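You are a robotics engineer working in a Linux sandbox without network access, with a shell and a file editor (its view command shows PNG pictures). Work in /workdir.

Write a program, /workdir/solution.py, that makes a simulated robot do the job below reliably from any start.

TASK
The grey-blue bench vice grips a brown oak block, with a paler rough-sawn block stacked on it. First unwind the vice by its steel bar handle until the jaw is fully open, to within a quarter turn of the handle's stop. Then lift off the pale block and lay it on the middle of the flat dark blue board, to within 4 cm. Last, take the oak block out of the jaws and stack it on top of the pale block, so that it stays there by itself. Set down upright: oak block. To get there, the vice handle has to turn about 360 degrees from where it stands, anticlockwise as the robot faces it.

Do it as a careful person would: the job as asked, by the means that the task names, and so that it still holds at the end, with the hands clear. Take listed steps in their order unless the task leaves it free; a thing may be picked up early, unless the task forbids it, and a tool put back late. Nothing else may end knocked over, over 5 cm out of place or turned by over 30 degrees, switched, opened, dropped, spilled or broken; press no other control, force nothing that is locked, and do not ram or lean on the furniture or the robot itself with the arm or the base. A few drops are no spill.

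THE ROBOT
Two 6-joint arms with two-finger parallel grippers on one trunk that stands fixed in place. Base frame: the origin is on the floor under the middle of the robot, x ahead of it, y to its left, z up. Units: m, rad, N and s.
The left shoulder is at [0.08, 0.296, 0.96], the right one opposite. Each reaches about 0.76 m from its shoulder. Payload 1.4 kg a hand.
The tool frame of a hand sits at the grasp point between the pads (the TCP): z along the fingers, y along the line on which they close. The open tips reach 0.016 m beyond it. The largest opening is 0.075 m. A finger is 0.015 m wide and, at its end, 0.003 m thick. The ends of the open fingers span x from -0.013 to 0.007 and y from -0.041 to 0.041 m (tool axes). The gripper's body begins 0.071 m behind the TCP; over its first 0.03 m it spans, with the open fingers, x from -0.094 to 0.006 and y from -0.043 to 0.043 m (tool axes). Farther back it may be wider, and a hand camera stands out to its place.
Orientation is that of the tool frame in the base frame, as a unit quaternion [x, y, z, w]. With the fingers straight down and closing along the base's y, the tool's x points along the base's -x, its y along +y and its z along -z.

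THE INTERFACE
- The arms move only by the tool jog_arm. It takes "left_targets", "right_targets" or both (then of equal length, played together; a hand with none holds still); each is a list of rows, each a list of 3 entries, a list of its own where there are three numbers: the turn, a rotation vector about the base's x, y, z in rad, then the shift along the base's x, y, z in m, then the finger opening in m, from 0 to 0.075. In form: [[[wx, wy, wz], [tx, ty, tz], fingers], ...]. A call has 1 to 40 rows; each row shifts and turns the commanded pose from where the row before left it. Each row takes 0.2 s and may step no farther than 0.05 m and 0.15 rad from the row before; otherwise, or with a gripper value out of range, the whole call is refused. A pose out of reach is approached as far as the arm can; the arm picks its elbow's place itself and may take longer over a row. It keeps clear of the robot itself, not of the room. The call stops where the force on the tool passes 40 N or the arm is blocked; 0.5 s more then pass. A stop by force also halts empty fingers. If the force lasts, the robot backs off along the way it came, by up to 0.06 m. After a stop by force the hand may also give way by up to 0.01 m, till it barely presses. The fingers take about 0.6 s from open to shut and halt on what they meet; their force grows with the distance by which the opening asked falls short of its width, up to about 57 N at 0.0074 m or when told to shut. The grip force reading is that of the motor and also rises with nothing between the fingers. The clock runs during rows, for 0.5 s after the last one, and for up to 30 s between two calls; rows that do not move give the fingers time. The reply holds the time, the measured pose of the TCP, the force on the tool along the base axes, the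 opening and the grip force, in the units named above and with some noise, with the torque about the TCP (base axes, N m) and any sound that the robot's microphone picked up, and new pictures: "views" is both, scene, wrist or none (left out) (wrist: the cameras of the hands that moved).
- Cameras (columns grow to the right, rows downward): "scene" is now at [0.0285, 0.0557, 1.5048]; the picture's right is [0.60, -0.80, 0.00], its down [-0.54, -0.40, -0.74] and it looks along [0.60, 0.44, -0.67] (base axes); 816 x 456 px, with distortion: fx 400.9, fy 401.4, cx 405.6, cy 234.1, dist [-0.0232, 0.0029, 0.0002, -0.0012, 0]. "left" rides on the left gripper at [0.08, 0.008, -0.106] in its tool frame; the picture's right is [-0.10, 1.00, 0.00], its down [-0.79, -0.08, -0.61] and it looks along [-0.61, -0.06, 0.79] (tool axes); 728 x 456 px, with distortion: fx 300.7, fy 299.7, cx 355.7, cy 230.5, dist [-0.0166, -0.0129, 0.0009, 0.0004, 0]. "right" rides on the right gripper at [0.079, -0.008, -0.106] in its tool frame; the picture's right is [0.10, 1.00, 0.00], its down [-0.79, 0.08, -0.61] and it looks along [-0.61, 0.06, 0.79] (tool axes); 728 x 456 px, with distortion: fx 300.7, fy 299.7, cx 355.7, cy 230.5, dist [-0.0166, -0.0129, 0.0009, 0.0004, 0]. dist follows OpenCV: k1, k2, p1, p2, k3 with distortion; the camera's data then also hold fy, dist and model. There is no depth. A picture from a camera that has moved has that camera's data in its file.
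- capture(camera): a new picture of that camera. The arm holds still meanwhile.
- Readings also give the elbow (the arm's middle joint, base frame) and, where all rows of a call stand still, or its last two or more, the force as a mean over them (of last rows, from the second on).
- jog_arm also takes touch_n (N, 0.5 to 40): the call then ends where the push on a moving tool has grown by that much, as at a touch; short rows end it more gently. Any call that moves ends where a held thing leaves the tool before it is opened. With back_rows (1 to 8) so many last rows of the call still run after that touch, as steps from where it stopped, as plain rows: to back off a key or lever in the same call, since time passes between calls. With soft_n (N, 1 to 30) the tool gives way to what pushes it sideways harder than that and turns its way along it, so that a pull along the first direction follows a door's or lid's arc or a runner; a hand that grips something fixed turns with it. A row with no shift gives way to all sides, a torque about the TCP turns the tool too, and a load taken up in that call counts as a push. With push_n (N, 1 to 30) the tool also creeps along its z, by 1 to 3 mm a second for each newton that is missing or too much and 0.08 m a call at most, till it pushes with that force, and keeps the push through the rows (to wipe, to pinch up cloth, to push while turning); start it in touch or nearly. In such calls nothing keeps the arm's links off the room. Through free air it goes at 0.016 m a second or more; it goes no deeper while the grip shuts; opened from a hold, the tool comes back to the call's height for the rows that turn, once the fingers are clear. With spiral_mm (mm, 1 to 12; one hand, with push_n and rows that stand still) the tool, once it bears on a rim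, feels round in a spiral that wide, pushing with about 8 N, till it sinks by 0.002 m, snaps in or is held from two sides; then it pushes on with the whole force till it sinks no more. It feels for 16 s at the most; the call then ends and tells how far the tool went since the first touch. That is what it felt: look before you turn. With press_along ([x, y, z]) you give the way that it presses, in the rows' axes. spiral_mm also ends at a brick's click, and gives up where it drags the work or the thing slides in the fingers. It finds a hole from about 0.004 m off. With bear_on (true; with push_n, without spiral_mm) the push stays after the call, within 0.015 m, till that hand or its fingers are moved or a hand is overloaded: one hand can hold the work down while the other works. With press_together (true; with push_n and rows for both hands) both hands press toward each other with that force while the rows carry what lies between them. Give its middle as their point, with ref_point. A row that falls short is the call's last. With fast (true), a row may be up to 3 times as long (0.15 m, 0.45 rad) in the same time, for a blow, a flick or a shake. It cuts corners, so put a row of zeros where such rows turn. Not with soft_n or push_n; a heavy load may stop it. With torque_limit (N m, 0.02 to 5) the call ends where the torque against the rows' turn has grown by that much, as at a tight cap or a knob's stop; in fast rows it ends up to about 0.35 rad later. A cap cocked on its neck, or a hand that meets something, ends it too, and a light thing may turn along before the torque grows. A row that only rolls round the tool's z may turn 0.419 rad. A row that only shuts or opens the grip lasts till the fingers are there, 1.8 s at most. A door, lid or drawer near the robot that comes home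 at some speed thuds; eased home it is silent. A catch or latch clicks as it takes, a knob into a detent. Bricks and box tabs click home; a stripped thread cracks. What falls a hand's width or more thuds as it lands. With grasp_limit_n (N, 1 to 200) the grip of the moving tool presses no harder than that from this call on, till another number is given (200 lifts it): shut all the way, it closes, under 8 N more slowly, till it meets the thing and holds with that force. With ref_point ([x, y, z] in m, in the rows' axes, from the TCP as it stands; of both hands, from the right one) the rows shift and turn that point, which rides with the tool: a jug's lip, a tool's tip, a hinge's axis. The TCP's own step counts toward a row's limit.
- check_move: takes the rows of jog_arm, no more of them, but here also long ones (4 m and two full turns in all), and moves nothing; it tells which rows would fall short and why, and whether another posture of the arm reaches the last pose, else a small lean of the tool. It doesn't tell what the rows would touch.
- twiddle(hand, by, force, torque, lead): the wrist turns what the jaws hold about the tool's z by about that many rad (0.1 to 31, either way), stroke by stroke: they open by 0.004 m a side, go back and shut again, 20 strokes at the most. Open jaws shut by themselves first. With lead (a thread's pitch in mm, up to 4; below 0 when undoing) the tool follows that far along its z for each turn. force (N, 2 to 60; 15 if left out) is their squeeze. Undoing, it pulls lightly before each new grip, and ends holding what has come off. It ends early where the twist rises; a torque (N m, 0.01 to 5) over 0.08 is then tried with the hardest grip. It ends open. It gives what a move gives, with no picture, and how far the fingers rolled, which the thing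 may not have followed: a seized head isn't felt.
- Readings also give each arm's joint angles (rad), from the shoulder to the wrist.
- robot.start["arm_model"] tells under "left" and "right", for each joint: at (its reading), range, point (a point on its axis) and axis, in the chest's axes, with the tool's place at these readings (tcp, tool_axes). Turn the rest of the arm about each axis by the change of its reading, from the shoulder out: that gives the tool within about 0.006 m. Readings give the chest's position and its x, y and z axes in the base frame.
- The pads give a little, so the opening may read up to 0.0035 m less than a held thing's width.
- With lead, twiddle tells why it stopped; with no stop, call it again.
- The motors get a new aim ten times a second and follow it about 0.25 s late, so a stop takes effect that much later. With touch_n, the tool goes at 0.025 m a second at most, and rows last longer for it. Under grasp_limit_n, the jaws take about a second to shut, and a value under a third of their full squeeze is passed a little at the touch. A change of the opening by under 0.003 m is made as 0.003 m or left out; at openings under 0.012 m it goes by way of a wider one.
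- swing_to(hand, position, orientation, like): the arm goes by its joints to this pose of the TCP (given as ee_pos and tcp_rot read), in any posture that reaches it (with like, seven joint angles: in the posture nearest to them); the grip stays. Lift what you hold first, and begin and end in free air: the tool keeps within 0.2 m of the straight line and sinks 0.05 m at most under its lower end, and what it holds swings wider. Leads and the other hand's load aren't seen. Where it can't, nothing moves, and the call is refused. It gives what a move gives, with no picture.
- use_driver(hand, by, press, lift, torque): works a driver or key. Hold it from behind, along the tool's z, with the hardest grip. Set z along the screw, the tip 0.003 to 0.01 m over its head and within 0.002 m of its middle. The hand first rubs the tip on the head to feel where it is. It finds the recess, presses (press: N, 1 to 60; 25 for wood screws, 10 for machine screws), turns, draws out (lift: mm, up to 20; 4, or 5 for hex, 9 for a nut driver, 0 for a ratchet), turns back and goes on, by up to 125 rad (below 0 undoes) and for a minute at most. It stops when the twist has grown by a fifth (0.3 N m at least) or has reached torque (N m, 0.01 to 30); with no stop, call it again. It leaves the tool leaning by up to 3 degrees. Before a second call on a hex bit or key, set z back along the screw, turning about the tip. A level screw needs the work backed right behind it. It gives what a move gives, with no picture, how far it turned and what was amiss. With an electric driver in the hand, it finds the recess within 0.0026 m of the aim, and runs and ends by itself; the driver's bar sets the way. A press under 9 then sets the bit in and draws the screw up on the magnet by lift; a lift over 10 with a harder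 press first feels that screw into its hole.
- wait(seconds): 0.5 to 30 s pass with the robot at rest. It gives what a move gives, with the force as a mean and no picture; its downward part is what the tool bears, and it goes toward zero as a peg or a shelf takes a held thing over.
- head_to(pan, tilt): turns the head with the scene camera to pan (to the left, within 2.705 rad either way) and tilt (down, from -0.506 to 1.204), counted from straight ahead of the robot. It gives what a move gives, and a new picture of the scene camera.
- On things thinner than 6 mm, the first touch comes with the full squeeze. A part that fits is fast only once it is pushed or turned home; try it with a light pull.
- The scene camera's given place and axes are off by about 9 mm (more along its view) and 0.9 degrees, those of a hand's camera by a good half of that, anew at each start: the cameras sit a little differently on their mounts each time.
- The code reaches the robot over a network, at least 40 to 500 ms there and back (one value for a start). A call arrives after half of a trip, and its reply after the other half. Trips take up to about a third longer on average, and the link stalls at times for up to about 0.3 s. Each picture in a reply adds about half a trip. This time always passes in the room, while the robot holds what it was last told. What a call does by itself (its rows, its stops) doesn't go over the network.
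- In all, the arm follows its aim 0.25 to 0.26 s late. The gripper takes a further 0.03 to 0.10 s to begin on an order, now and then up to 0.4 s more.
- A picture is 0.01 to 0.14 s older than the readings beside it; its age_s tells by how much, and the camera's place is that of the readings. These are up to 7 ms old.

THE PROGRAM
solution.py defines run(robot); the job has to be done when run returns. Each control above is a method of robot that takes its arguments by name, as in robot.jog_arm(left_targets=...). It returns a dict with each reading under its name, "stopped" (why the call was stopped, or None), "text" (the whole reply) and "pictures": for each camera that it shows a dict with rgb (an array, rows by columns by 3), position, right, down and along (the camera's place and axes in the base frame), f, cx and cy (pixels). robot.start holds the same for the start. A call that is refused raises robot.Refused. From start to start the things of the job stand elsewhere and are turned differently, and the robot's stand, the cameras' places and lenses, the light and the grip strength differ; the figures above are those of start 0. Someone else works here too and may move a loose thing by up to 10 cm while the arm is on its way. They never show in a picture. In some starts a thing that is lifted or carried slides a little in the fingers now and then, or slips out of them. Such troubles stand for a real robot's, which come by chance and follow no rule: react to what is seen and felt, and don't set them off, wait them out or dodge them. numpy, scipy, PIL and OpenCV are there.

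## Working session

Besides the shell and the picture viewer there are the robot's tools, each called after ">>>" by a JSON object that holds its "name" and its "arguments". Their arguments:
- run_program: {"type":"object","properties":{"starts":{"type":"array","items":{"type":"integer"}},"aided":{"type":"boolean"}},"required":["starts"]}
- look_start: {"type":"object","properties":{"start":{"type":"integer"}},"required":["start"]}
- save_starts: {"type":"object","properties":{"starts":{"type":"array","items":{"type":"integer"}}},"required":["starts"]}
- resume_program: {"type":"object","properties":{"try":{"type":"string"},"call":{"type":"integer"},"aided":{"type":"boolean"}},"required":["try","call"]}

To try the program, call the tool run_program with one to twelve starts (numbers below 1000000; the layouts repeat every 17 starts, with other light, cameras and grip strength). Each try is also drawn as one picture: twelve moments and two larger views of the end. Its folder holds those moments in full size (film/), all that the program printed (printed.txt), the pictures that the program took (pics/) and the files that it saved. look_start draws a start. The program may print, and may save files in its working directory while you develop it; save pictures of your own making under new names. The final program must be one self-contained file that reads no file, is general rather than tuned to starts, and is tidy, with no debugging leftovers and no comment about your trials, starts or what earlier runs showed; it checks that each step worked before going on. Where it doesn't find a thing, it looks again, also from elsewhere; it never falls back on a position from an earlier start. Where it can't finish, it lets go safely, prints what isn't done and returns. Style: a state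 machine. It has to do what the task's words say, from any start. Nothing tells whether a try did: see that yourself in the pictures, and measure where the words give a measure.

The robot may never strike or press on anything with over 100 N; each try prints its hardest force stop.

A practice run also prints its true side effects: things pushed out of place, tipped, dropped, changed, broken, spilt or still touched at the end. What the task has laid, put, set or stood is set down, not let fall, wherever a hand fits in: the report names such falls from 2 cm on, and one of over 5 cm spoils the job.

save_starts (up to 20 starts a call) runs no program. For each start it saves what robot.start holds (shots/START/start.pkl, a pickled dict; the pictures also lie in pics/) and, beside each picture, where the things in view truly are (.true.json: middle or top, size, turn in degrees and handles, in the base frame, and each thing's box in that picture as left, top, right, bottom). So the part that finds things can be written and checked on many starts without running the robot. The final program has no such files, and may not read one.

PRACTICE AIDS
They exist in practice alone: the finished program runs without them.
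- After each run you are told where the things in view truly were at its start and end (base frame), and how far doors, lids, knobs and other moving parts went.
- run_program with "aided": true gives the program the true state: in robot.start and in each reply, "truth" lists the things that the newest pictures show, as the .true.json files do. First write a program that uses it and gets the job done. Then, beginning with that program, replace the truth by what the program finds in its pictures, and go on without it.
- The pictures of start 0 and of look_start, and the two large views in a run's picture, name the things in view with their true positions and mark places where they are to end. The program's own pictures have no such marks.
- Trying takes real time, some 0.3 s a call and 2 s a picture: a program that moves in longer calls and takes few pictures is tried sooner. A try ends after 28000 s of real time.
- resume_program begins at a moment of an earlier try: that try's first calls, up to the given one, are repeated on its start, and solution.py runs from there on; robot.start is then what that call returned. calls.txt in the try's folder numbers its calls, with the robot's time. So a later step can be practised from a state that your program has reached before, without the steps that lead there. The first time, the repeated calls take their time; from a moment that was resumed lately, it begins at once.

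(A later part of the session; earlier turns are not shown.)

View /tmp/m0.png

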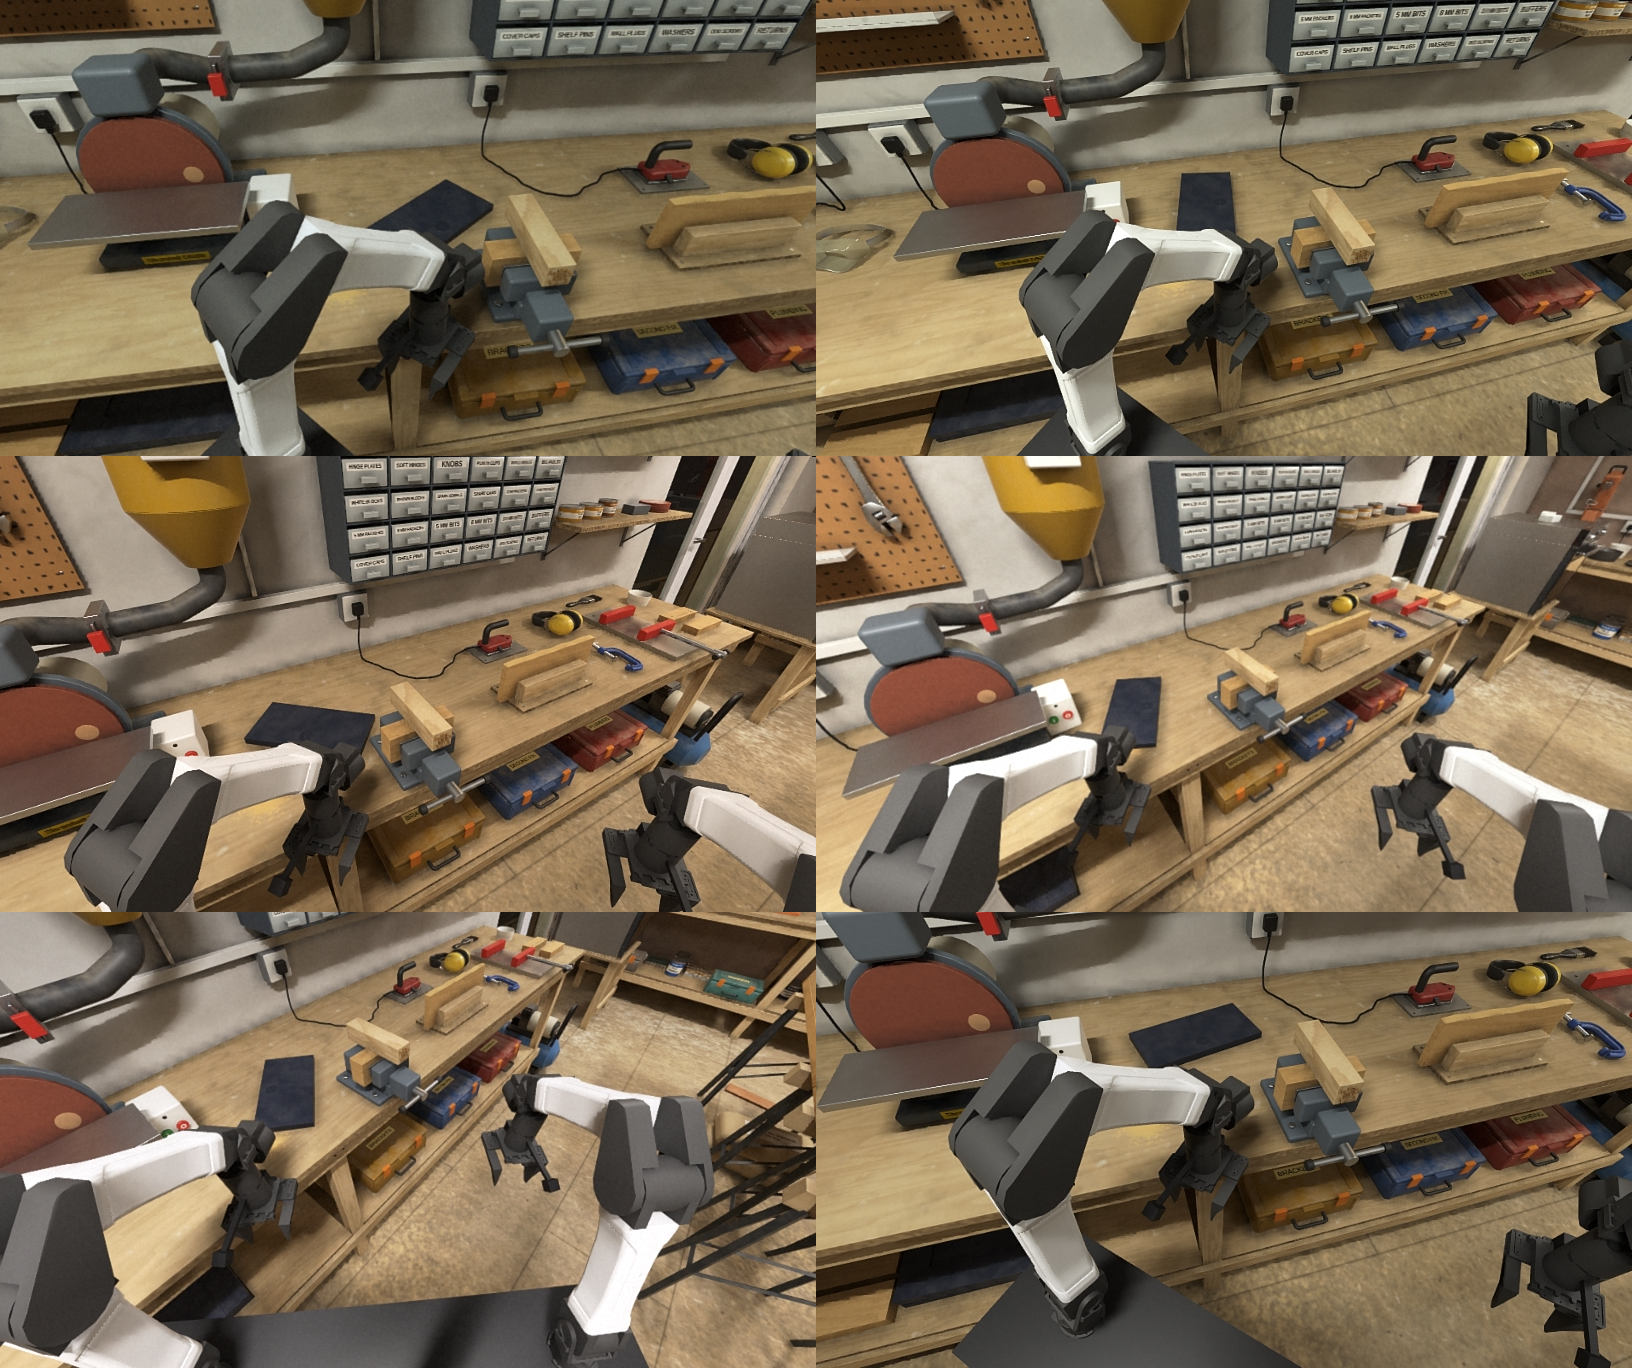

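View /tmp/m6.png

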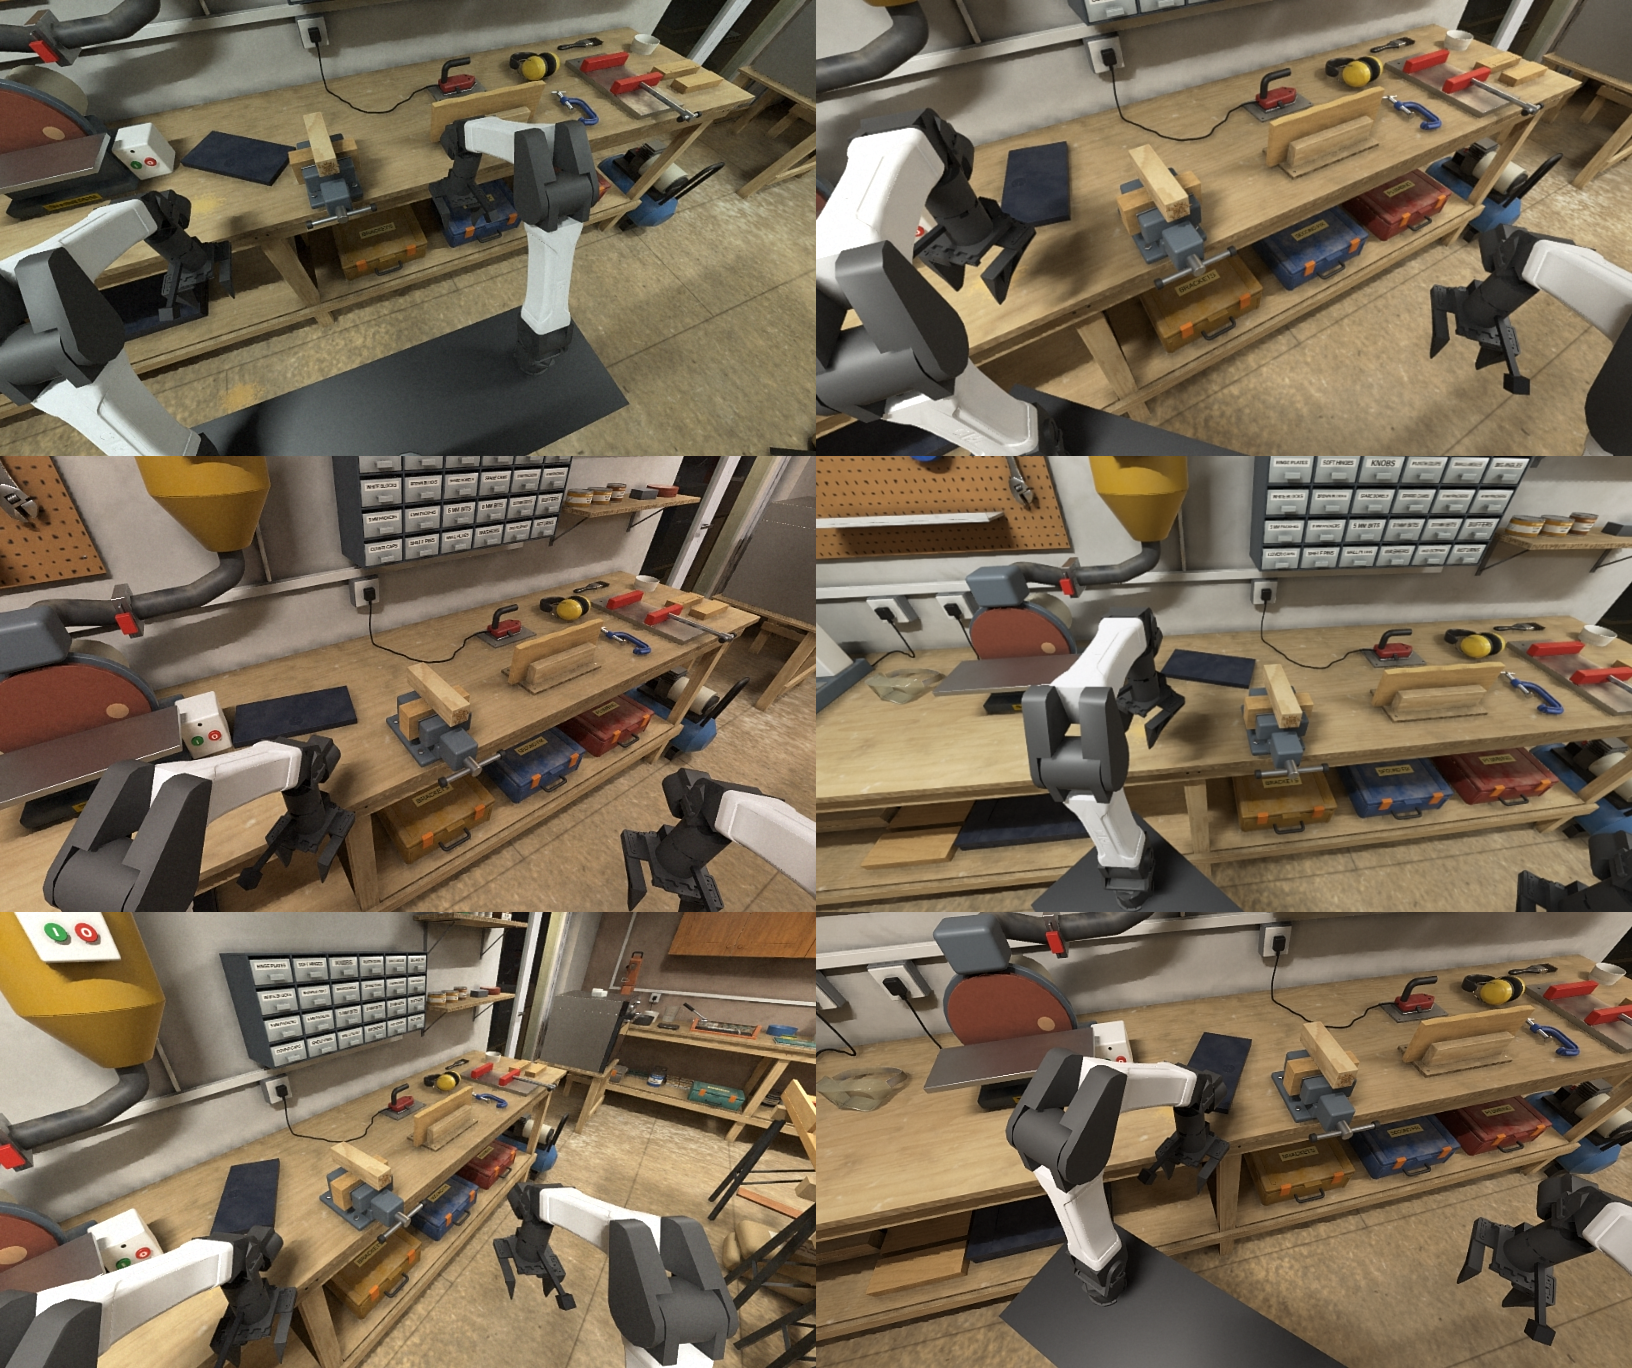

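View /tmp/m12.png

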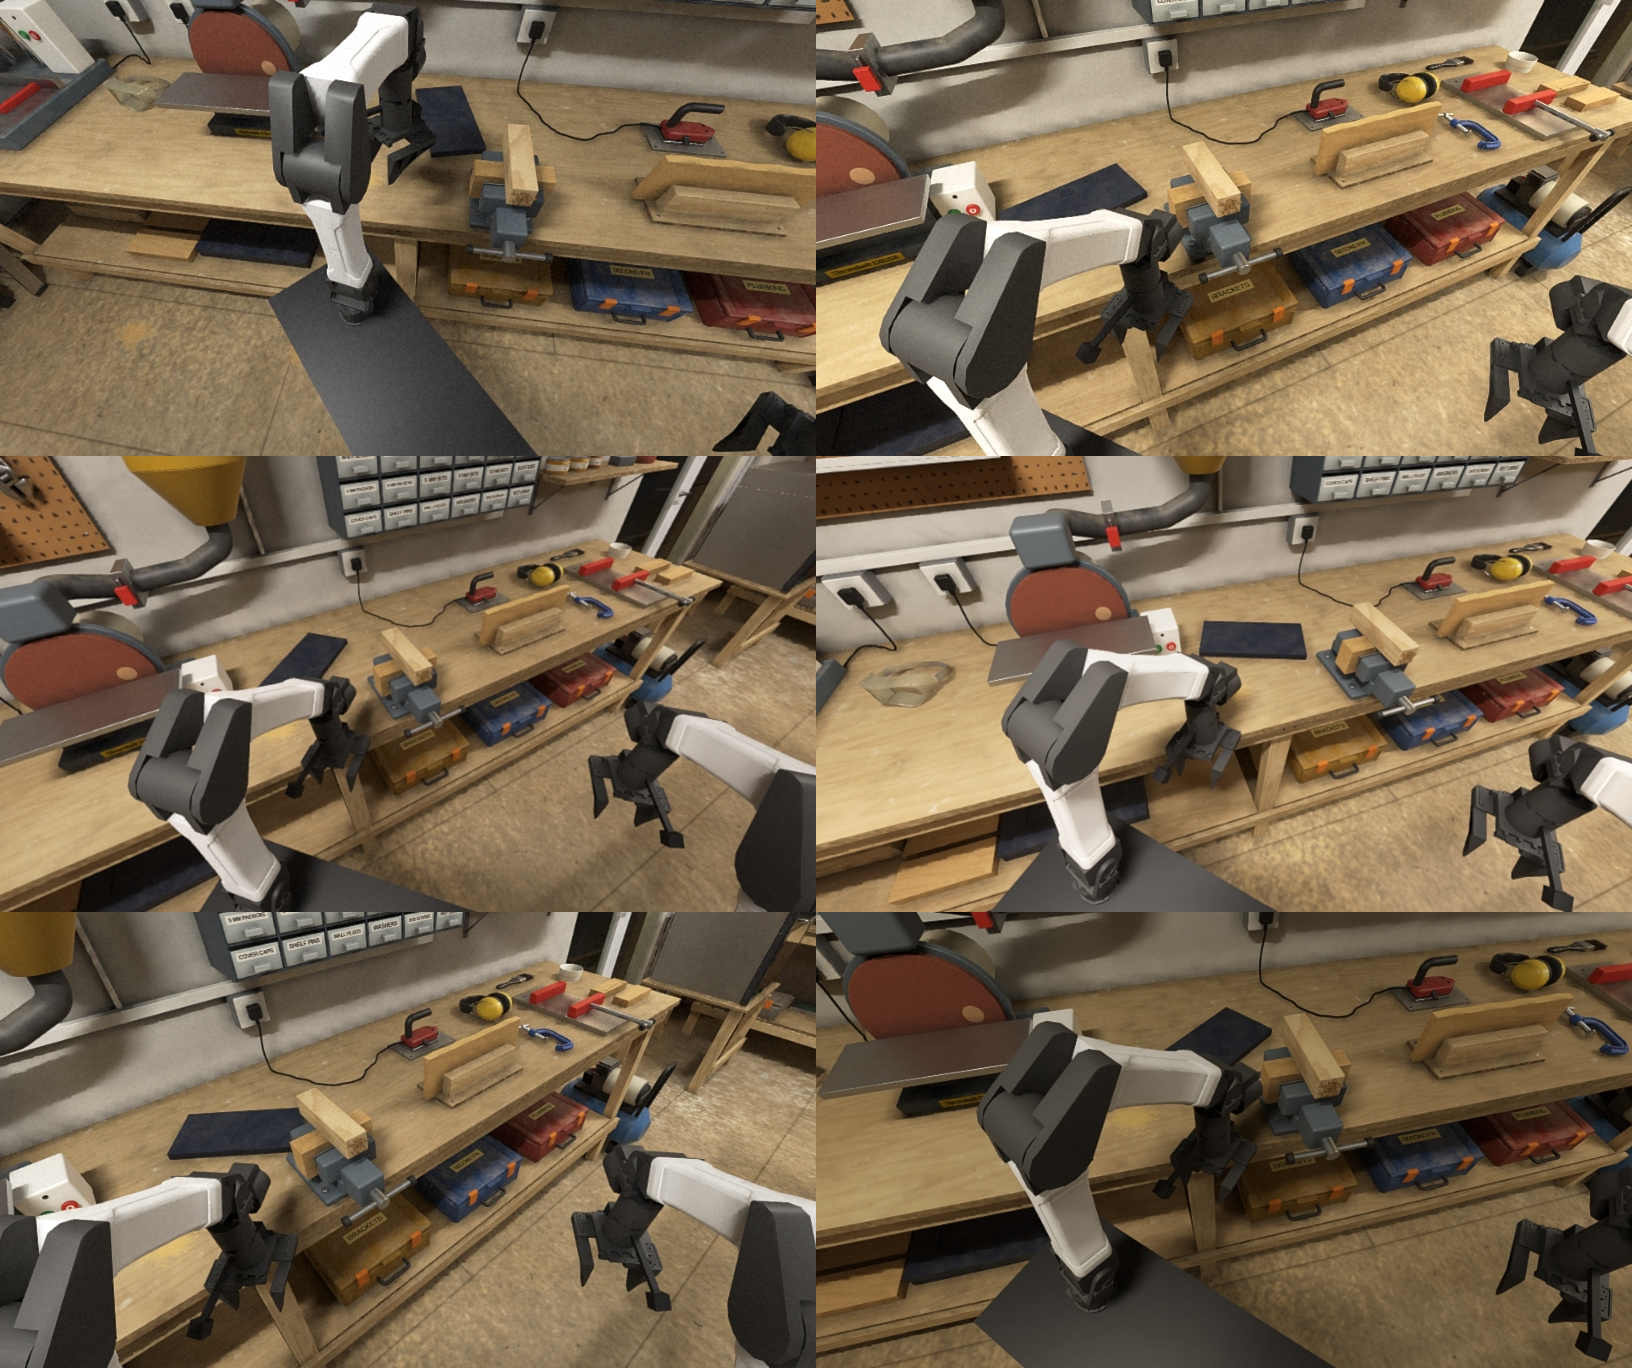

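```bash
cd /workdir; cat > /tmp/z.py <<'E'
import json,pickle,numpy as np
from PIL import Image
W=Image.new('RGB',(600*3,600*2))
for j,i in enumerate([0,13,16,12,6,4]):
    t=json.load(open(f'shots/{i}/pics/000_scene.true.json'))['things']
    s=pickle.load(open(f'shots/{i}/start.pkl','rb'))
    b=np.array([x['box'] for x in t if x['name'] in('vice handle','rough sawn block','oak block')])
    cx=(b[:,0].min()+b[:,2].max())/2; cy=(b[:,1].min()+b[:,3].max())/2
    r=(b[:,3].max()-b[:,1].min())*0.62
    im=Image.fromarray(s['pictures']['scene']['rgb']).crop((int(cx-r),int(cy-r),int(cx+r),int(cy+r))).resize((600,600),Image.LANCZOS)
    W.paste(im,((j%3)*600,(j//3)*600))
W.save('/tmp/z.png')
E
python3 /tmp/z.py
```

```text
(no output)
```

View /tmp/z.png

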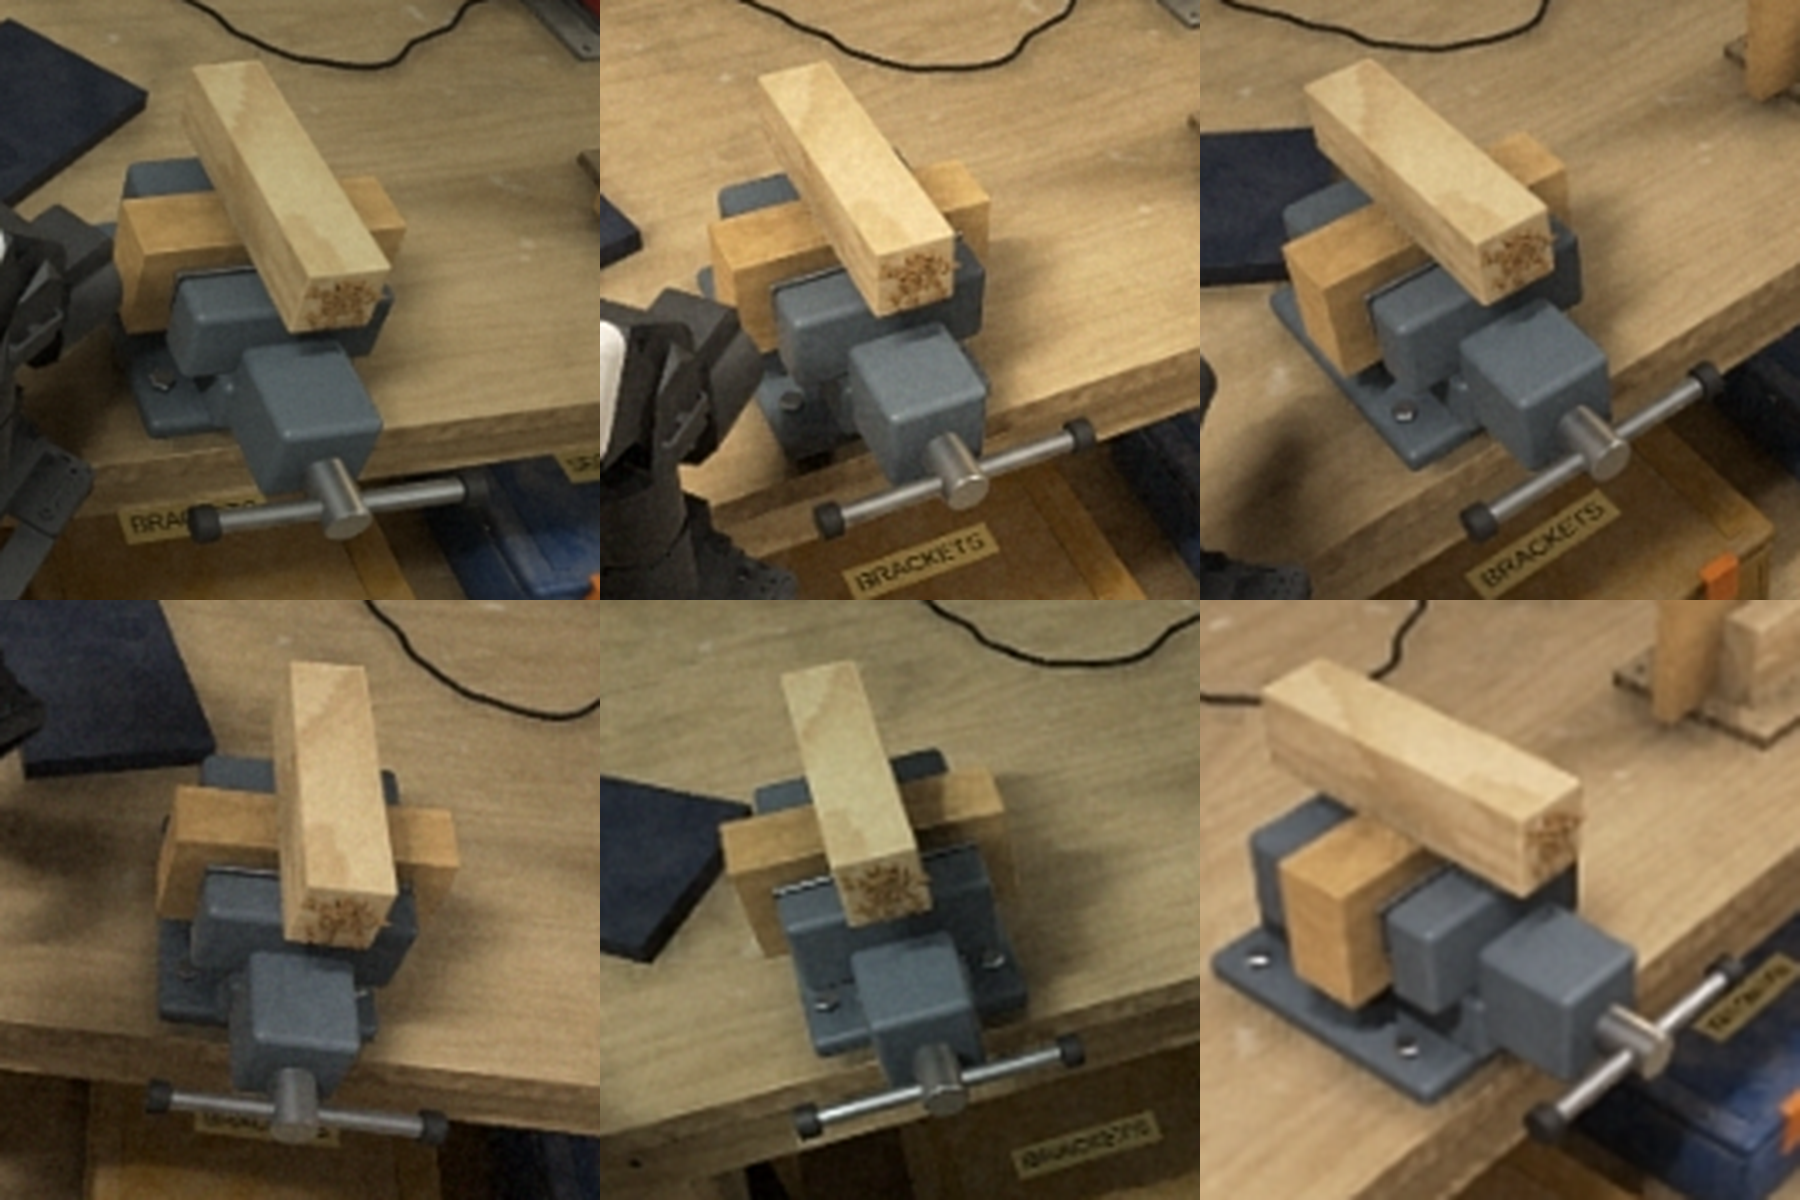

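```bash
mkdir -p /workdir/dev && cd /workdir/dev; cat > /tmp/k.py <<'E'
import pickle,numpy as np
from scipy.spatial.transform import Rotation as Rot
np.set_printoptions(precision=4,suppress=True)
for i in (0,6,7):
  s=pickle.load(open(f'/workdir/shots/{i}/start.pkl','rb'))
  for h in('left','right'):
    m=s['arm_model'][h]
    # go to zero config (j5 = pi/2)
    q0=np.array(m['at']); tgt=np.array([0,0,0,0,0,np.pi/2,0])
    P=np.array(m['point']+[m['tcp']]); A=np.array(m['axis']+m['tool_axes'])
    for j in range(7):
        if j==2: continue
        R=Rot.from_rotvec(A[j]/np.linalg.norm(A[j])*(tgt[j]-q0[j])).as_matrix()
        P[j+1:]=(P[j+1:]-P[j])@R.T+P[j]; A[j+1:]=A[j+1:]@R.T
    print(i,h,s[h+'_tcp_rot']); 
    if i==0: print(np.c_[P,A[:8]]); print(A[7:])
    else: print(P[-1])
E
python3 /tmp/k.py
```

```text
0 left [-0.001, 1.0, -0.004, 0.001]
[[ 0.06    0.3    -0.0409  0.      0.     -1.    ]
 [ 0.08    0.3     0.      0.      1.      0.    ]
 [ 0.08    0.3     0.      0.      0.      0.    ]
 [ 0.08    0.2999  0.264   0.      1.      0.    ]
 [ 0.0201  0.3     0.509   0.      1.      0.    ]
 [-0.0194  0.3     0.583  -1.      0.      0.    ]
 [ 0.0201  0.3     0.6183 -0.0001  0.     -1.    ]
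 [ 0.064   0.3     0.7493  1.      0.0001 -0.0001]]
[[ 1.      0.0001 -0.0001]
 [-0.      1.     -0.    ]
 [ 0.0001 -0.      1.    ]]
0 right [-0.004, 1.0, -0.003, 0.001]
[[ 0.06   -0.3    -0.0409  0.      0.      1.    ]
 [ 0.08   -0.3     0.     -0.      1.      0.    ]
 [ 0.08   -0.3     0.      0.      0.      0.    ]
 [ 0.08   -0.3     0.2639 -0.      1.      0.    ]
 [ 0.02   -0.3     0.5089 -0.      1.      0.    ]
 [-0.0196 -0.3001  0.5828  1.      0.      0.0001]
 [ 0.0199 -0.3     0.6182 -0.0001 -0.      1.    ]
 [ 0.0639 -0.3     0.7492  1.      0.0001  0.0002]]
[[ 1.      0.0001  0.0002]
 [-0.      1.      0.    ]
 [-0.0001 -0.      1.    ]]
6 left [0.002, 1.0, -0.004, 0.005]
[0.0639 0.3    0.7493]
6 right [0.0, 1.0, 0.004, 0.004]
[ 0.064  -0.3     0.7494]
7 left [-0.003, 1.0, 0.004, -0.002]
[0.064  0.3    0.7492]
7 right [-0.001, 1.0, -0.004, 0.0]
[ 0.0641 -0.3     0.7493]
```

```bash
cd /workdir; cat > dev/kin.py <<'E'
import numpy as np
from scipy.spatial.transform import Rotation as Rot
def Rx(a): c,s=np.cos(a),np.sin(a); return np.array([[1,0,0],[0,c,-s],[0,s,c]])
def Ry(a): c,s=np.cos(a),np.sin(a); return np.array([[c,0,s],[0,1,0],[-s,0,c]])
def Rz(a): c,s=np.cos(a),np.sin(a); return np.array([[c,-s,0],[s,c,0],[0,0,1]])
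BASE={'left':np.array([.06,.3,.96]),'right':np.array([.06,-.3,.96])}
L1=.264; L2=np.hypot(.06,.245); A2=np.arctan2(.06,.245)
def fk(h,q):
    # q: yaw, shoulder, elbow, pitch, side, roll
    R1=Rz(q[0]); S=BASE[h]+R1@[.02,0,0]
    E=S+R1@Ry(q[1])@[0,0,L1]; J=E+R1@Ry(q[1]+q[2])@[-.06,0,.245]
    R4=R1@Ry(q[1]+q[2]+q[3]); W=J+R4@[0,0,.074]
    R=R4@Rx(q[4])@Rz(q[5])
    return W+R@[.044,0,.1663],R,(S,E,J,W)
def ik(h,p,R):
    W=p-R@[.044,0,.1663]; d=W-BASE[h]; yaw=np.arctan2(d[1],d[0])
    M=Rz(-yaw)@R
    side=np.arcsin(np.clip(-M[1,2],-1,1)); pit=np.arctan2(M[0,2],M[2,2]); roll=np.arctan2(M[1,0],M[1,1])
    x=np.hypot(d[0],d[1])-.02-.074*np.sin(pit); z=d[2]-.074*np.cos(pit)
    r=np.hypot(x,z); c=np.clip((r*r-L1*L1-L2*L2)/(2*L1*L2),-1,1); b=np.arccos(c)
    q1=np.arctan2(x,z)-np.arctan2(L2*np.sin(b),L1+L2*np.cos(b)); q2=b+A2
    q3=(pit-q1-q2+np.pi)%(2*np.pi)-np.pi
    return np.array([yaw,q1,q2,q3,side,roll]),L1+L2-r
def ok(h,p,R):
    q,m=ik(h,p,R)
    return m, min(1.5359-abs(q[3]),1.5359-abs(q[4]),2.0595-abs(q[5]),3.054-q[2],q[1]+1.5359,2.059-q[1])
def tool(yaw,pitch,roll=0):
    # pitch below horizontal
    return Rz(yaw)@Ry(np.pi/2+pitch)@Rz(roll)
def qread(h,r):
    a=np.array(r[h+'_joint angles']); s=-1 if h=='left' else 1
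    return np.array([s*a[0],a[1],a[3],a[4],s*(a[5]-np.pi/2),s*a[6]])
if __name__=='__main__':
    import pickle
    for i in (0,7):
        s=pickle.load(open(f'/workdir/shots/{i}/start.pkl','rb'))
        for h in BASE:
            q=qread(h,s); p,R,_=fk(h,q); print(p,s[h+'_ee_pos'],Rot.from_matrix(R).as_quat().round(3),s[h+'_tcp_rot']); print(q,ik(h,p,R))
E
python3 dev/kin.py
cat > dev/lib.py <<'E'
from kin import *
import pickle
np.set_printoptions(precision=4,suppress=True,linewidth=200)
class Bot:
    def __init__(s,robot):
        s.r=robot; s.last=robot.start; s.cmd={}; s.w={}; s.log=[]
        for h in BASE: s.sync(h); s.w[h]=s.last[h+'_width']
    def pose(s,h): return np.array(s.last[h+'_ee_pos']),Rot.from_quat(s.last[h+'_tcp_rot']).as_matrix()
    def sync(s,h): s.cmd[h]=s.pose(h)
    def upd(s,rep,tag=''):
        s.last={**s.last,**rep}; s.log.append((tag,rep)); return rep
    def follow(s,h,poses,w=None,tag='',**kw):
        if w is not None: s.w[h]=w
        rows=[]; p,R=s.cmd[h]
        for p2,R2 in poses:
            rows.append([Rot.from_matrix(R2@R.T).as_rotvec().tolist(),(p2-p).tolist(),float(min(.075,s.w[h]))]); p,R=p2,R2
        for k in range(0,len(rows),40):
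            rep=s.upd(s.r.jog_arm(**{h+'_targets':rows[k:k+40]},**kw),tag)
            if rep['stopped']: break
        s.cmd[h]=(p,R)
        pm,Rm=s.pose(h)
        print(f"{tag:10s} t={s.last['time_s']:.1f} {h} p={pm} err={(pm-p)*1000} rerr={np.degrees(Rot.from_matrix(Rm@R.T).as_rotvec()).round(1)} F={s.last[h+'_ft_force']} M={s.last[h+'_moment']} w={s.last[h+'_width']} g={s.last[h+'_grasp_force']} stop={rep['stopped']}")
        if rep['stopped']: s.sync(h)
        return rep
    def line(s,h,p2,R2=None,step=.03,turn=.12,rest=0,**kw):
        p,R=s.cmd[h]; p2=np.array(p2,float); R2=R if R2 is None else R2
        v=Rot.from_matrix(R2@R.T).as_rotvec()
        n=int(max(1,np.ceil(np.linalg.norm(p2-p)/step),np.ceil(np.linalg.norm(v)/turn)))
        ps=[(p+(p2-p)*k/n,Rot.from_rotvec(v*k/n).as_matrix()@R) for k in range(1,n+1)]
        return s.follow(h,ps+[ps[-1]]*rest,**kw)
    def joint(s,h,p2,R2,rest=0,**kw):
        q0,_=ik(h,*s.cmd[h]); q1,m=ik(h,np.array(p2,float),R2)
        print('   target',ok(h,np.array(p2,float),R2))
        n=2
        while True:
            ps=[fk(h,q0+(q1-q0)*k/n)[:2] for k in range(n+1)]
            if all(np.linalg.norm(a[0]-b[0])<.04 and Rot.from_matrix(a[1]@b[1].T).magnitude()<.13 for a,b in zip(ps,ps[1:])): break
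            n+=1
        return s.follow(h,ps[1:]+[ps[-1]]*rest,**kw)
    def grip(s,h,w,n=1,**kw): return s.follow(h,[s.cmd[h]]*n,w=w,**kw)
    def look(s,p,tag='look'):
        d=np.array(p)-s.last['pictures']['scene']['position'] if 'scene' in s.last.get('pictures',{}) else np.array(p)-[.03,0,1.5]
        return s.upd(s.r.head_to(pan=float(np.arctan2(d[1],d[0])),tilt=float(min(1.2,np.arctan2(-d[2],np.hypot(d[0],d[1]))))),tag)
    def cap(s,c,tag='cap'): return s.upd(s.r.capture(camera=c),tag)
    def save(s,name='log.pkl'): pickle.dump(s.log,open(name,'wb'))
def thing(rep,name):
    t=rep['truth']
    if isinstance(t,dict): t=t.get('things',t)
    for x in t:
        if x['name']==name: return x
E
cat > solution.py <<'E'
import sys,os
sys.path.insert(0,'/workdir/dev')
print(os.getcwd(), os.path.exists('/workdir/dev'))
from lib import *
def run(robot):
    b=Bot(robot); print(type(robot.start['truth']))
    D=np.radians
    p,R=b.cmd['left']; b.line('left',p+[-.03,0.02,.2],tag='up')
    b.joint('left',[.25,.55,1.15],tool(D(60),D(60)),tag='away')
    b.look([.56,.2,1.0])
    p,R=b.cmd['right']; b.line('right',p+[0,0,.2],tag='up')
    print(b.last['text'])
    b.joint('right',[.33,-.02,1.25],tool(D(80),D(0)),tag='g1',rest=2)
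    b.look([.33,-.08,1.25])
    b.joint('right',[.33,-.02,1.25],tool(D(80),D(0),D(-50)),tag='g2',rest=2,views='scene')
    b.joint('right',[.33,-.02,1.25],tool(D(80),D(0),D(40)),tag='g3',rest=2,views='scene')
    b.grip('right',0.03,tag='g4',views='both')
    b.grip('right',0.075,tag='g4')
    b.joint('right',[.40,.02,1.10],tool(D(45),D(0),D(0)),tag='v1',rest=2,views='wrist')
    b.joint('right',[.39,.01,.955],tool(D(45),D(0),D(0)),tag='v2',rest=2,views='wrist')
    b.joint('right',[.39,.01,.955],tool(D(45),D(0),D(90)),tag='v3',rest=2,views='wrist')
    b.look([.5,.1,1.0])
    b.joint('right',[.39,.01,.955],tool(D(45),D(0),D(-90)),tag='v4',rest=2,views='both')
    b.save()
E
```

```text
[0.29913612 0.24430859 0.88447948] [0.2993, 0.2439, 0.8846] [-0.001  1.    -0.004  0.001] [-0.001, 1.0, -0.004, 0.001]
[-0.19        0.133       2.072       0.934       0.00679633 -0.192     ] (array([-0.19      ,  0.133     ,  2.072     ,  0.934     ,  0.00679633,
       -0.192     ]), np.float64(0.20167768958168525))
[ 0.39706763 -0.29964462  0.88455883] [0.3968, -0.3, 0.8844] [-0.004  1.    -0.004  0.001] [-0.004, 1.0, -0.003, 0.001]
[ 0.005       0.466       1.63        1.044       0.00720367 -0.003     ] (array([ 0.005     ,  0.466     ,  1.63      ,  1.044     ,  0.00720367,
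       -0.003     ]), np.float64(0.11964018968978157))
[0.23603662 0.46278214 1.03441076] [0.2365, 0.4631, 1.0346] [-0.003  1.     0.004 -0.002] [-0.003, 1.0, 0.004, -0.002]
[ 0.632       0.024       1.585       1.531      -0.00920367  0.627     ] (array([ 0.632     ,  0.024     ,  1.585     ,  1.531     , -0.00920367,
        0.627     ]), np.float64(0.1123086850197122))
[ 0.39729089 -0.30242984  0.88436549] [0.3975, -0.3027, 0.8844] [-0.001  1.    -0.004  0.   ] [-0.001, 1.0, -0.004, 0.0]
[-0.003       0.468       1.628       1.045       0.00720367 -0.005     ] (array([-0.003     ,  0.468     ,  1.628     ,  1.045     ,  0.00720367,
       -0.005     ]), np.float64(0.11931006019270879))
```

>>> {"name": "run_program", "arguments": {"starts": [0], "aided": true}}

```text
start 0: the program ran to its end; ended at 35 s after 15 calls; force stops 0; side effects: none; picture: runs/002_start0/film.png
truly, at the start (base frame, m): vice handle middle [0.455, 0.073, 0.955], turned to 360.2 degrees (shut 0.0, open 2000.0); rough sawn block middle [0.559, 0.177, 1.052], turned 135.0 degrees; door blank offcut middle [0.625, 0.434, 0.909], turned 172.0 degrees; oak block middle [0.56, 0.178, 0.995], turned 135.0 degrees; vice jaw middle [0.511, 0.129, 0.975], slid to 0.009 (shut 0.0, open 0.05); hinge cup mark middle [0.619, 0.395, 0.918], slid to 0.0 (shut 0.0, open 0.012)
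truly, at the end (base frame, m): vice handle middle [0.455, 0.073, 0.955], turned to 360.2 degrees (shut 0.0, open 2000.0); rough sawn block middle [0.559, 0.177, 1.052], turned 135.0 degrees; door blank offcut middle [0.625, 0.434, 0.909], turned 172.0 degrees; oak block middle [0.56, 0.178, 0.995], turned 135.0 degrees; vice jaw middle [0.511, 0.129, 0.975], slid to 0.009 (shut 0.0, open 0.05); disc sander stop button middle [0.39, 0.653, 0.955], slid to -0.0 (shut 0.0, open 0.003); disc sander start button middle [0.365, 0.679, 0.955], slid to -0.0 (shut 0.0, open 0.003); sanding disc middle [0.261, 0.827, 1.07], turned to 0.0 degrees (shut 0.0, open 360.0); extractor blast gate middle [0.453, 0.832, 1.2], slid to 0.0 (shut 0.0, open 0.085); hinge cup mark middle [0.619, 0.395, 0.918], slid to 0.0 (shut 0.0, open 0.012)
truly, parts that move: vice handle turns from 0 (shut) to 2000 (open) degrees: 360.2 at the start, 360.2 to 360.2 on the way, 360.2 at the end; vice jaw slides from 0 (shut) to 50 (open) mm: 9 at the start, 9 to 9 on the way, 9 at the end; hinge cup mark slides from 0 (shut) to 12 (open) mm: 0 at the start, 0 to 0 on the way, 0 at the end; sanding disc turns from 0 (shut) to 360 (open) degrees: 0 at the start, 0 to 0 on the way, 0 at the end; extractor blast gate slides from 0 (shut) to 85 (open) mm: 0 at the start, 0 to 0 on the way, 0 at the end; disc sander stop button slides from 0 (shut) to 3 (open) mm: -0 at the start, -0 to -0 on the way, -0 at the end; disc sander start button slides from 0 (shut) to 3 (open) mm: -0 at the start, -0 to -0 on the way, -0 at the end
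]
right_width: 0.075
right_grasp_force: 0.1
right_joint angles: [0.007, 0.438, 0.0, 1.166, 1.529, 1.578, -0.003]
right_elbow: [0.1919, -0.299, 1.1989]
right hand out of reach, approached as far as the arm can: row 5 (row 5: joint 4 at its end (1 is at the shoulder); short by 0.019 m and 0.0 rad)
right joints allow a turn about the tool's z of: [2.094, -2.094]
chest position: [0.0, -0.0001, 0.9602]
chest axes: [[1.0, 0.0, 0.0], [0.0, 1.0, 0.0], [0.0, 0.0, 1.0]]
head pan, tilt: [0.361, 0.723]
   target (np.float64(0.1397852766033147), np.float64(0.5887993633081555))
g1         t=13.0 right p=[ 0.3334 -0.0192  1.1748] err=[  3.4   0.8 -75.2] rerr=[-0.1  0.4 -0.7] F=[2.5, 1.1, 2.1] M=[-0.05, 0.04, -0.05] w=0.075 g=0.0 stop=None
   target (np.float64(0.1656014193456924), np.float64(0.6705335119967208))
g2         t=17.5 right p=[ 0.331  -0.0184  1.173 ] err=[  1.    1.6 -77. ] rerr=[-0.1  0.4  0.4] F=[3.3, 1.7, 2.4] M=[-0.01, 0.06, 0.05] w=0.075 g=0.1 stop=None
   target (np.float64(0.13724963658649297), np.float64(0.5320247400047389))
g3         t=21.4 right p=[ 0.3283 -0.0181  1.1718] err=[ -1.7   1.9 -78.2] rerr=[-0.2  0.2 -0.2] F=[-2.2, 0.6, -0.8] M=[-0.06, 0.04, -0.01] w=0.075 g=0.1 stop=None
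g4         t=23.0 right p=[ 0.3289 -0.0181  1.1734] err=[ -1.1   1.9 -76.6] rerr=[ 0.1  0.2 -0.3] F=[-0.9, 0.8, -1.1] M=[-0.01, 0.02, -0.05] w=0.0303 g=0.0 stop=None
g4         t=24.6 right p=[ 0.3289 -0.018   1.1735] err=[ -1.1   2.  -76.5] rerr=[ 0.1  0.2 -0.3] F=[-2.1, 0.1, -0.1] M=[0.0, -0.01, -0.02] w=0.0748 g=0.1 stop=None
   target (np.float64(0.23949011805646242), np.float64(0.8030098141848163))
v1         t=27.4 right p=[0.4015 0.0214 1.0282] err=[  1.5   1.4 -71.8] rerr=[ 0.5 -0.1  0.2] F=[0.4, -0.6, 2.0] M=[-0.02, 0.08, 0.06] w=0.0748 g=0.1 stop=None
   target (np.float64(0.3197335097253111), np.float64(0.25921042457992827))
v2         t=29.4 right p=[0.3974 0.0189 0.9013] err=[  7.4   8.9 -53.7] rerr=[-0.1  0.1  0.1] F=[0.5, -1.5, 4.2] M=[-0.04, 0.12, 0.06] w=0.0748 g=0.1 stop=None
   target (np.float64(0.31808336111458746), np.float64(0.03818746860114852))
v3         t=30.9 right p=[0.3942 0.022  0.8951] err=[  4.2  12.  -59.9] rerr=[-52.1 -51.    0.6] F=[-1.7, -0.3, 1.0] M=[-0.01, -0.03, -0.06] w=0.0748 g=0.0 stop=None
   target (np.float64(0.32237414915415386), np.float64(0.02720573776982249))
v4         t=34.3 right p=[0.3922 0.0265 0.8862] err=[  2.2  16.5 -68.8] rerr=[65.1 66.6 -1.5] F=[-0.6, -1.5, 2.6] M=[-0.02, 0.08, 0.06] w=0.0748 g=0.1 stop=None
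```

```bash
cd /workdir/runs/002_start0; ls . pics film; cat calls.txt | cut -c1-200; head -30 printed.txt | cut -c1-260; python3 -c "
import pickle
L=pickle.load(open('log.pkl','rb'))
for t,r in L:
    ex=[l for l in r['text'].split('\n') if not l.startswith(('left_','right_','chest','head','time_s'))]
    print(t,ex,[k for k in r if not k.startswith(('left_','right_','chest','head','time_s'))])
"
```

```text
.:
calls.txt
film
film.png
log.pkl
pics
printed.txt
solution.py

film:
00_0s.png
01_6s.png
02_13s.png
03_15s.png
04_17s.png
05_21s.png
06_21s.png
07_23s.png
08_29s.png
09_33s.png
10_34s.png
11_35s.png

pics:
000_left.json
000_left.png
000_right.json
000_right.png
000_scene.json
000_scene.png
003_scene.json
003_scene.png
007_scene.json
007_scene.png
008_scene.json
008_scene.png
009_scene.json
009_scene.png
010_right.json
010_right.png
010_scene.json
010_scene.png
012_right.json
012_right.png
013_right.json
013_right.png
015_right.json
015_right.png
016_scene.json
016_scene.png
017_right.json
017_right.png
017_scene.json
017_scene.png
1 1.9 s jog_arm
2 4.7 s jog_arm
3 6.2 s head_to
4 8.4 s jog_arm
5 13.0 s jog_arm
6 14.7 s head_to
7 17.5 s jog_arm
8 21.4 s jog_arm
9 23.0 s jog_arm
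10 24.6 s jog_arm
11 27.4 s jog_arm
12 29.4 s jog_arm
13 30.9 s jog_arm
14 32.7 s head_to
15 34.3 s jog_arm
/workdir/runs/002_start0 True
<class 'list'>
up         t=1.9 left p=[0.2746 0.2581 1.0311] err=[  5.3  -5.8 -53.5] rerr=[ 0.1  0.8 -0. ] F=[-1.3, -0.4, -3.6] M=[0.04, -0.02, 0.03] w=0.075 g=0.1 stop=None
   target (np.float64(0.04521114474791471), np.float64(0.05381700149656976))
away       t=4.7 left p=[0.256  0.5432 1.0975] err=[  6.   -6.8 -52.5] rerr=[-0.7  0.5 -0.5] F=[0.5, -0.4, 0.1] M=[-0.06, 0.09, 0.04] w=0.075 g=0.1 stop=None
up         t=8.4 right p=[ 0.397  -0.2991  1.0099] err=[  0.2   0.9 -74.5] rerr=[ 0.  -0.3  0.1] F=[3.1, 0.6, 2.6] M=[0.0, 0.07, 0.06] w=0.075 g=0.1 stop=None
time_s: 8.4
left_ee_pos: [0.2558, 0.5434, 1.0978]
left_tcp_rot: [-0.48, 0.84, 0.126, 0.218]
left_ft_force: [-0.5, -0.5, -2.0]
left_moment: [-0.06, -0.01, 0.0]
left_width: 0.075
left_grasp_force: 0.1
left_joint angles: [-0.869, -0.054, 0.0, 1.433, 1.26, 1.656, 0.148]
left_elbow: [0.0641, 0.304, 1.224]
right_ee_pos: [0.397, -0.2991, 1.0099]
right_tcp_rot: [-0.005, 1.0, -0.003, 0.004]
right_ft_force: [3.1, 0.6, 2.6]
right_moment: [0.0, 0.07, 0.06]
right_width: 0.075
right_grasp_force: 0.1
right_joint angles: [0.007, 0.438, 0.0, 1.166, 1.529, 1.578, -0.003]
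right_elbow: [0.1919, -0.299, 1.1989]
right hand out of reach, approached as far as the arm can: row 5 (row 5: joint 4 at its end (1 is at the shoulder); short by 0.019 m and 0.0 rad)
right joints allow a turn about the tool's z of: [2.094, -2.094]
chest position: [0.0, -0.0001, 0.9602]
chest axes: [[1.0, 0.0, 0.0], [0.0, 1.0, 0.0], [0.0, 0.0, 1.0]]
head pan, tilt: [0.361, 0.723]
   target (np.float64(0.1397852766033147), np.float64(0.5887993633081555))
g1         t=13.0 right p=[ 0.3334 -0.0192  1.1748] err=[  3.4   0.8 -75.2] rerr=[-0.1  0.4 -0.7] F=[2.5, 1.1, 2.1] M=[-0.05, 0.04, -0.05] w=0.075 g=0.0 stop=None
up ['left hand out of reach, approached as far as the arm can: row 6 (row 6: joint 4 at its end (1 is at the shoulder); short by 0.021 m and 0.0 rad)', "left joints allow a turn about the tool's z of: [1.396, -1.047]"] ['stopped', 'text', 'left hand out of reach, approached as far as the arm can', "left joints allow a turn about the tool's z of", 'truth', 'pictures']
away ["left joints allow a turn about the tool's z of: [2.269, -1.92]"] ['stopped', 'text', "left joints allow a turn about the tool's z of", 'truth', 'pictures']
look [] ['stopped', 'text', 'truth', 'pictures']
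up ['right hand out of reach, approached as far as the arm can: row 5 (row 5: joint 4 at its end (1 is at the shoulder); short by 0.019 m and 0.0 rad)', "right joints allow a turn about the tool's z of: [2.094, -2.094]"] ['stopped', 'text', 'right hand out of reach, approached as far as the arm can', "right joints allow a turn about the tool's z of", 'truth', 'pictures']
g1 ["right joints allow a turn about the tool's z of: [1.92, -1.92]"] ['stopped', 'text', "right joints allow a turn about the tool's z of", 'truth', 'pictures']
look [] ['stopped', 'text', 'truth', 'pictures']
g2 ["right joints allow a turn about the tool's z of: [2.793, -1.047]"] ['stopped', 'text', "right joints allow a turn about the tool's z of", 'truth', 'pictures']
g3 ["right joints allow a turn about the tool's z of: [1.222, -2.618]"] ['stopped', 'text', "right joints allow a turn about the tool's z of", 'truth', 'pictures']
g4 ["right joints allow a turn about the tool's z of: [1.222, -2.618]"] ['stopped', 'text', "right joints allow a turn about the tool's z of", 'truth', 'pictures']
g4 ["right joints allow a turn about the tool's z of: [1.222, -2.618]"] ['stopped', 'text', "right joints allow a turn about the tool's z of", 'truth', 'pictures']
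v1 ["right joints allow a turn about the tool's z of: [1.92, -1.92]"] ['stopped', 'text', "right joints allow a turn about the tool's z of", 'truth', 'pictures']
v2 ['right hand out of reach, approached as far as the arm can: row 5 (row 5: joint 4 at its end (1 is at the shoulder); short by 0.02 m and 0.017 rad)', "right joints allow a turn about the tool's z of: [0.524, -0.349]"] ['stopped', 'text', 'right hand out of reach, approached as far as the arm can', "right joints allow a turn about the tool's z of", 'truth', 'pictures']
v3 ['right hand out of reach, approached as far as the arm can: row 3 (row 3: joint 4 at its end (1 is at the shoulder); short by 0.003 m and 0.07 rad)', "right joints allow a turn about the tool's z of: [0.175, -0.698]"] ['stopped', 'text', 'right hand out of reach, approached as far as the arm can', "right joints allow a turn about the tool's z of", 'truth', 'pictures']
look [] ['stopped', 'text', 'truth', 'pictures']
v4 ['right hand out of reach, approached as far as the arm can: row 3 (row 3: joint 4 at its end (1 is at the shoulder); short by 0.008 m and 0.122 rad)', "right joints allow a turn about the tool's z of: [0.349, -0.524]"] ['stopped', 'text', 'right hand out of reach, approached as far as the arm can', "right joints allow a turn about the tool's z of", 'truth', 'pictures']
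```

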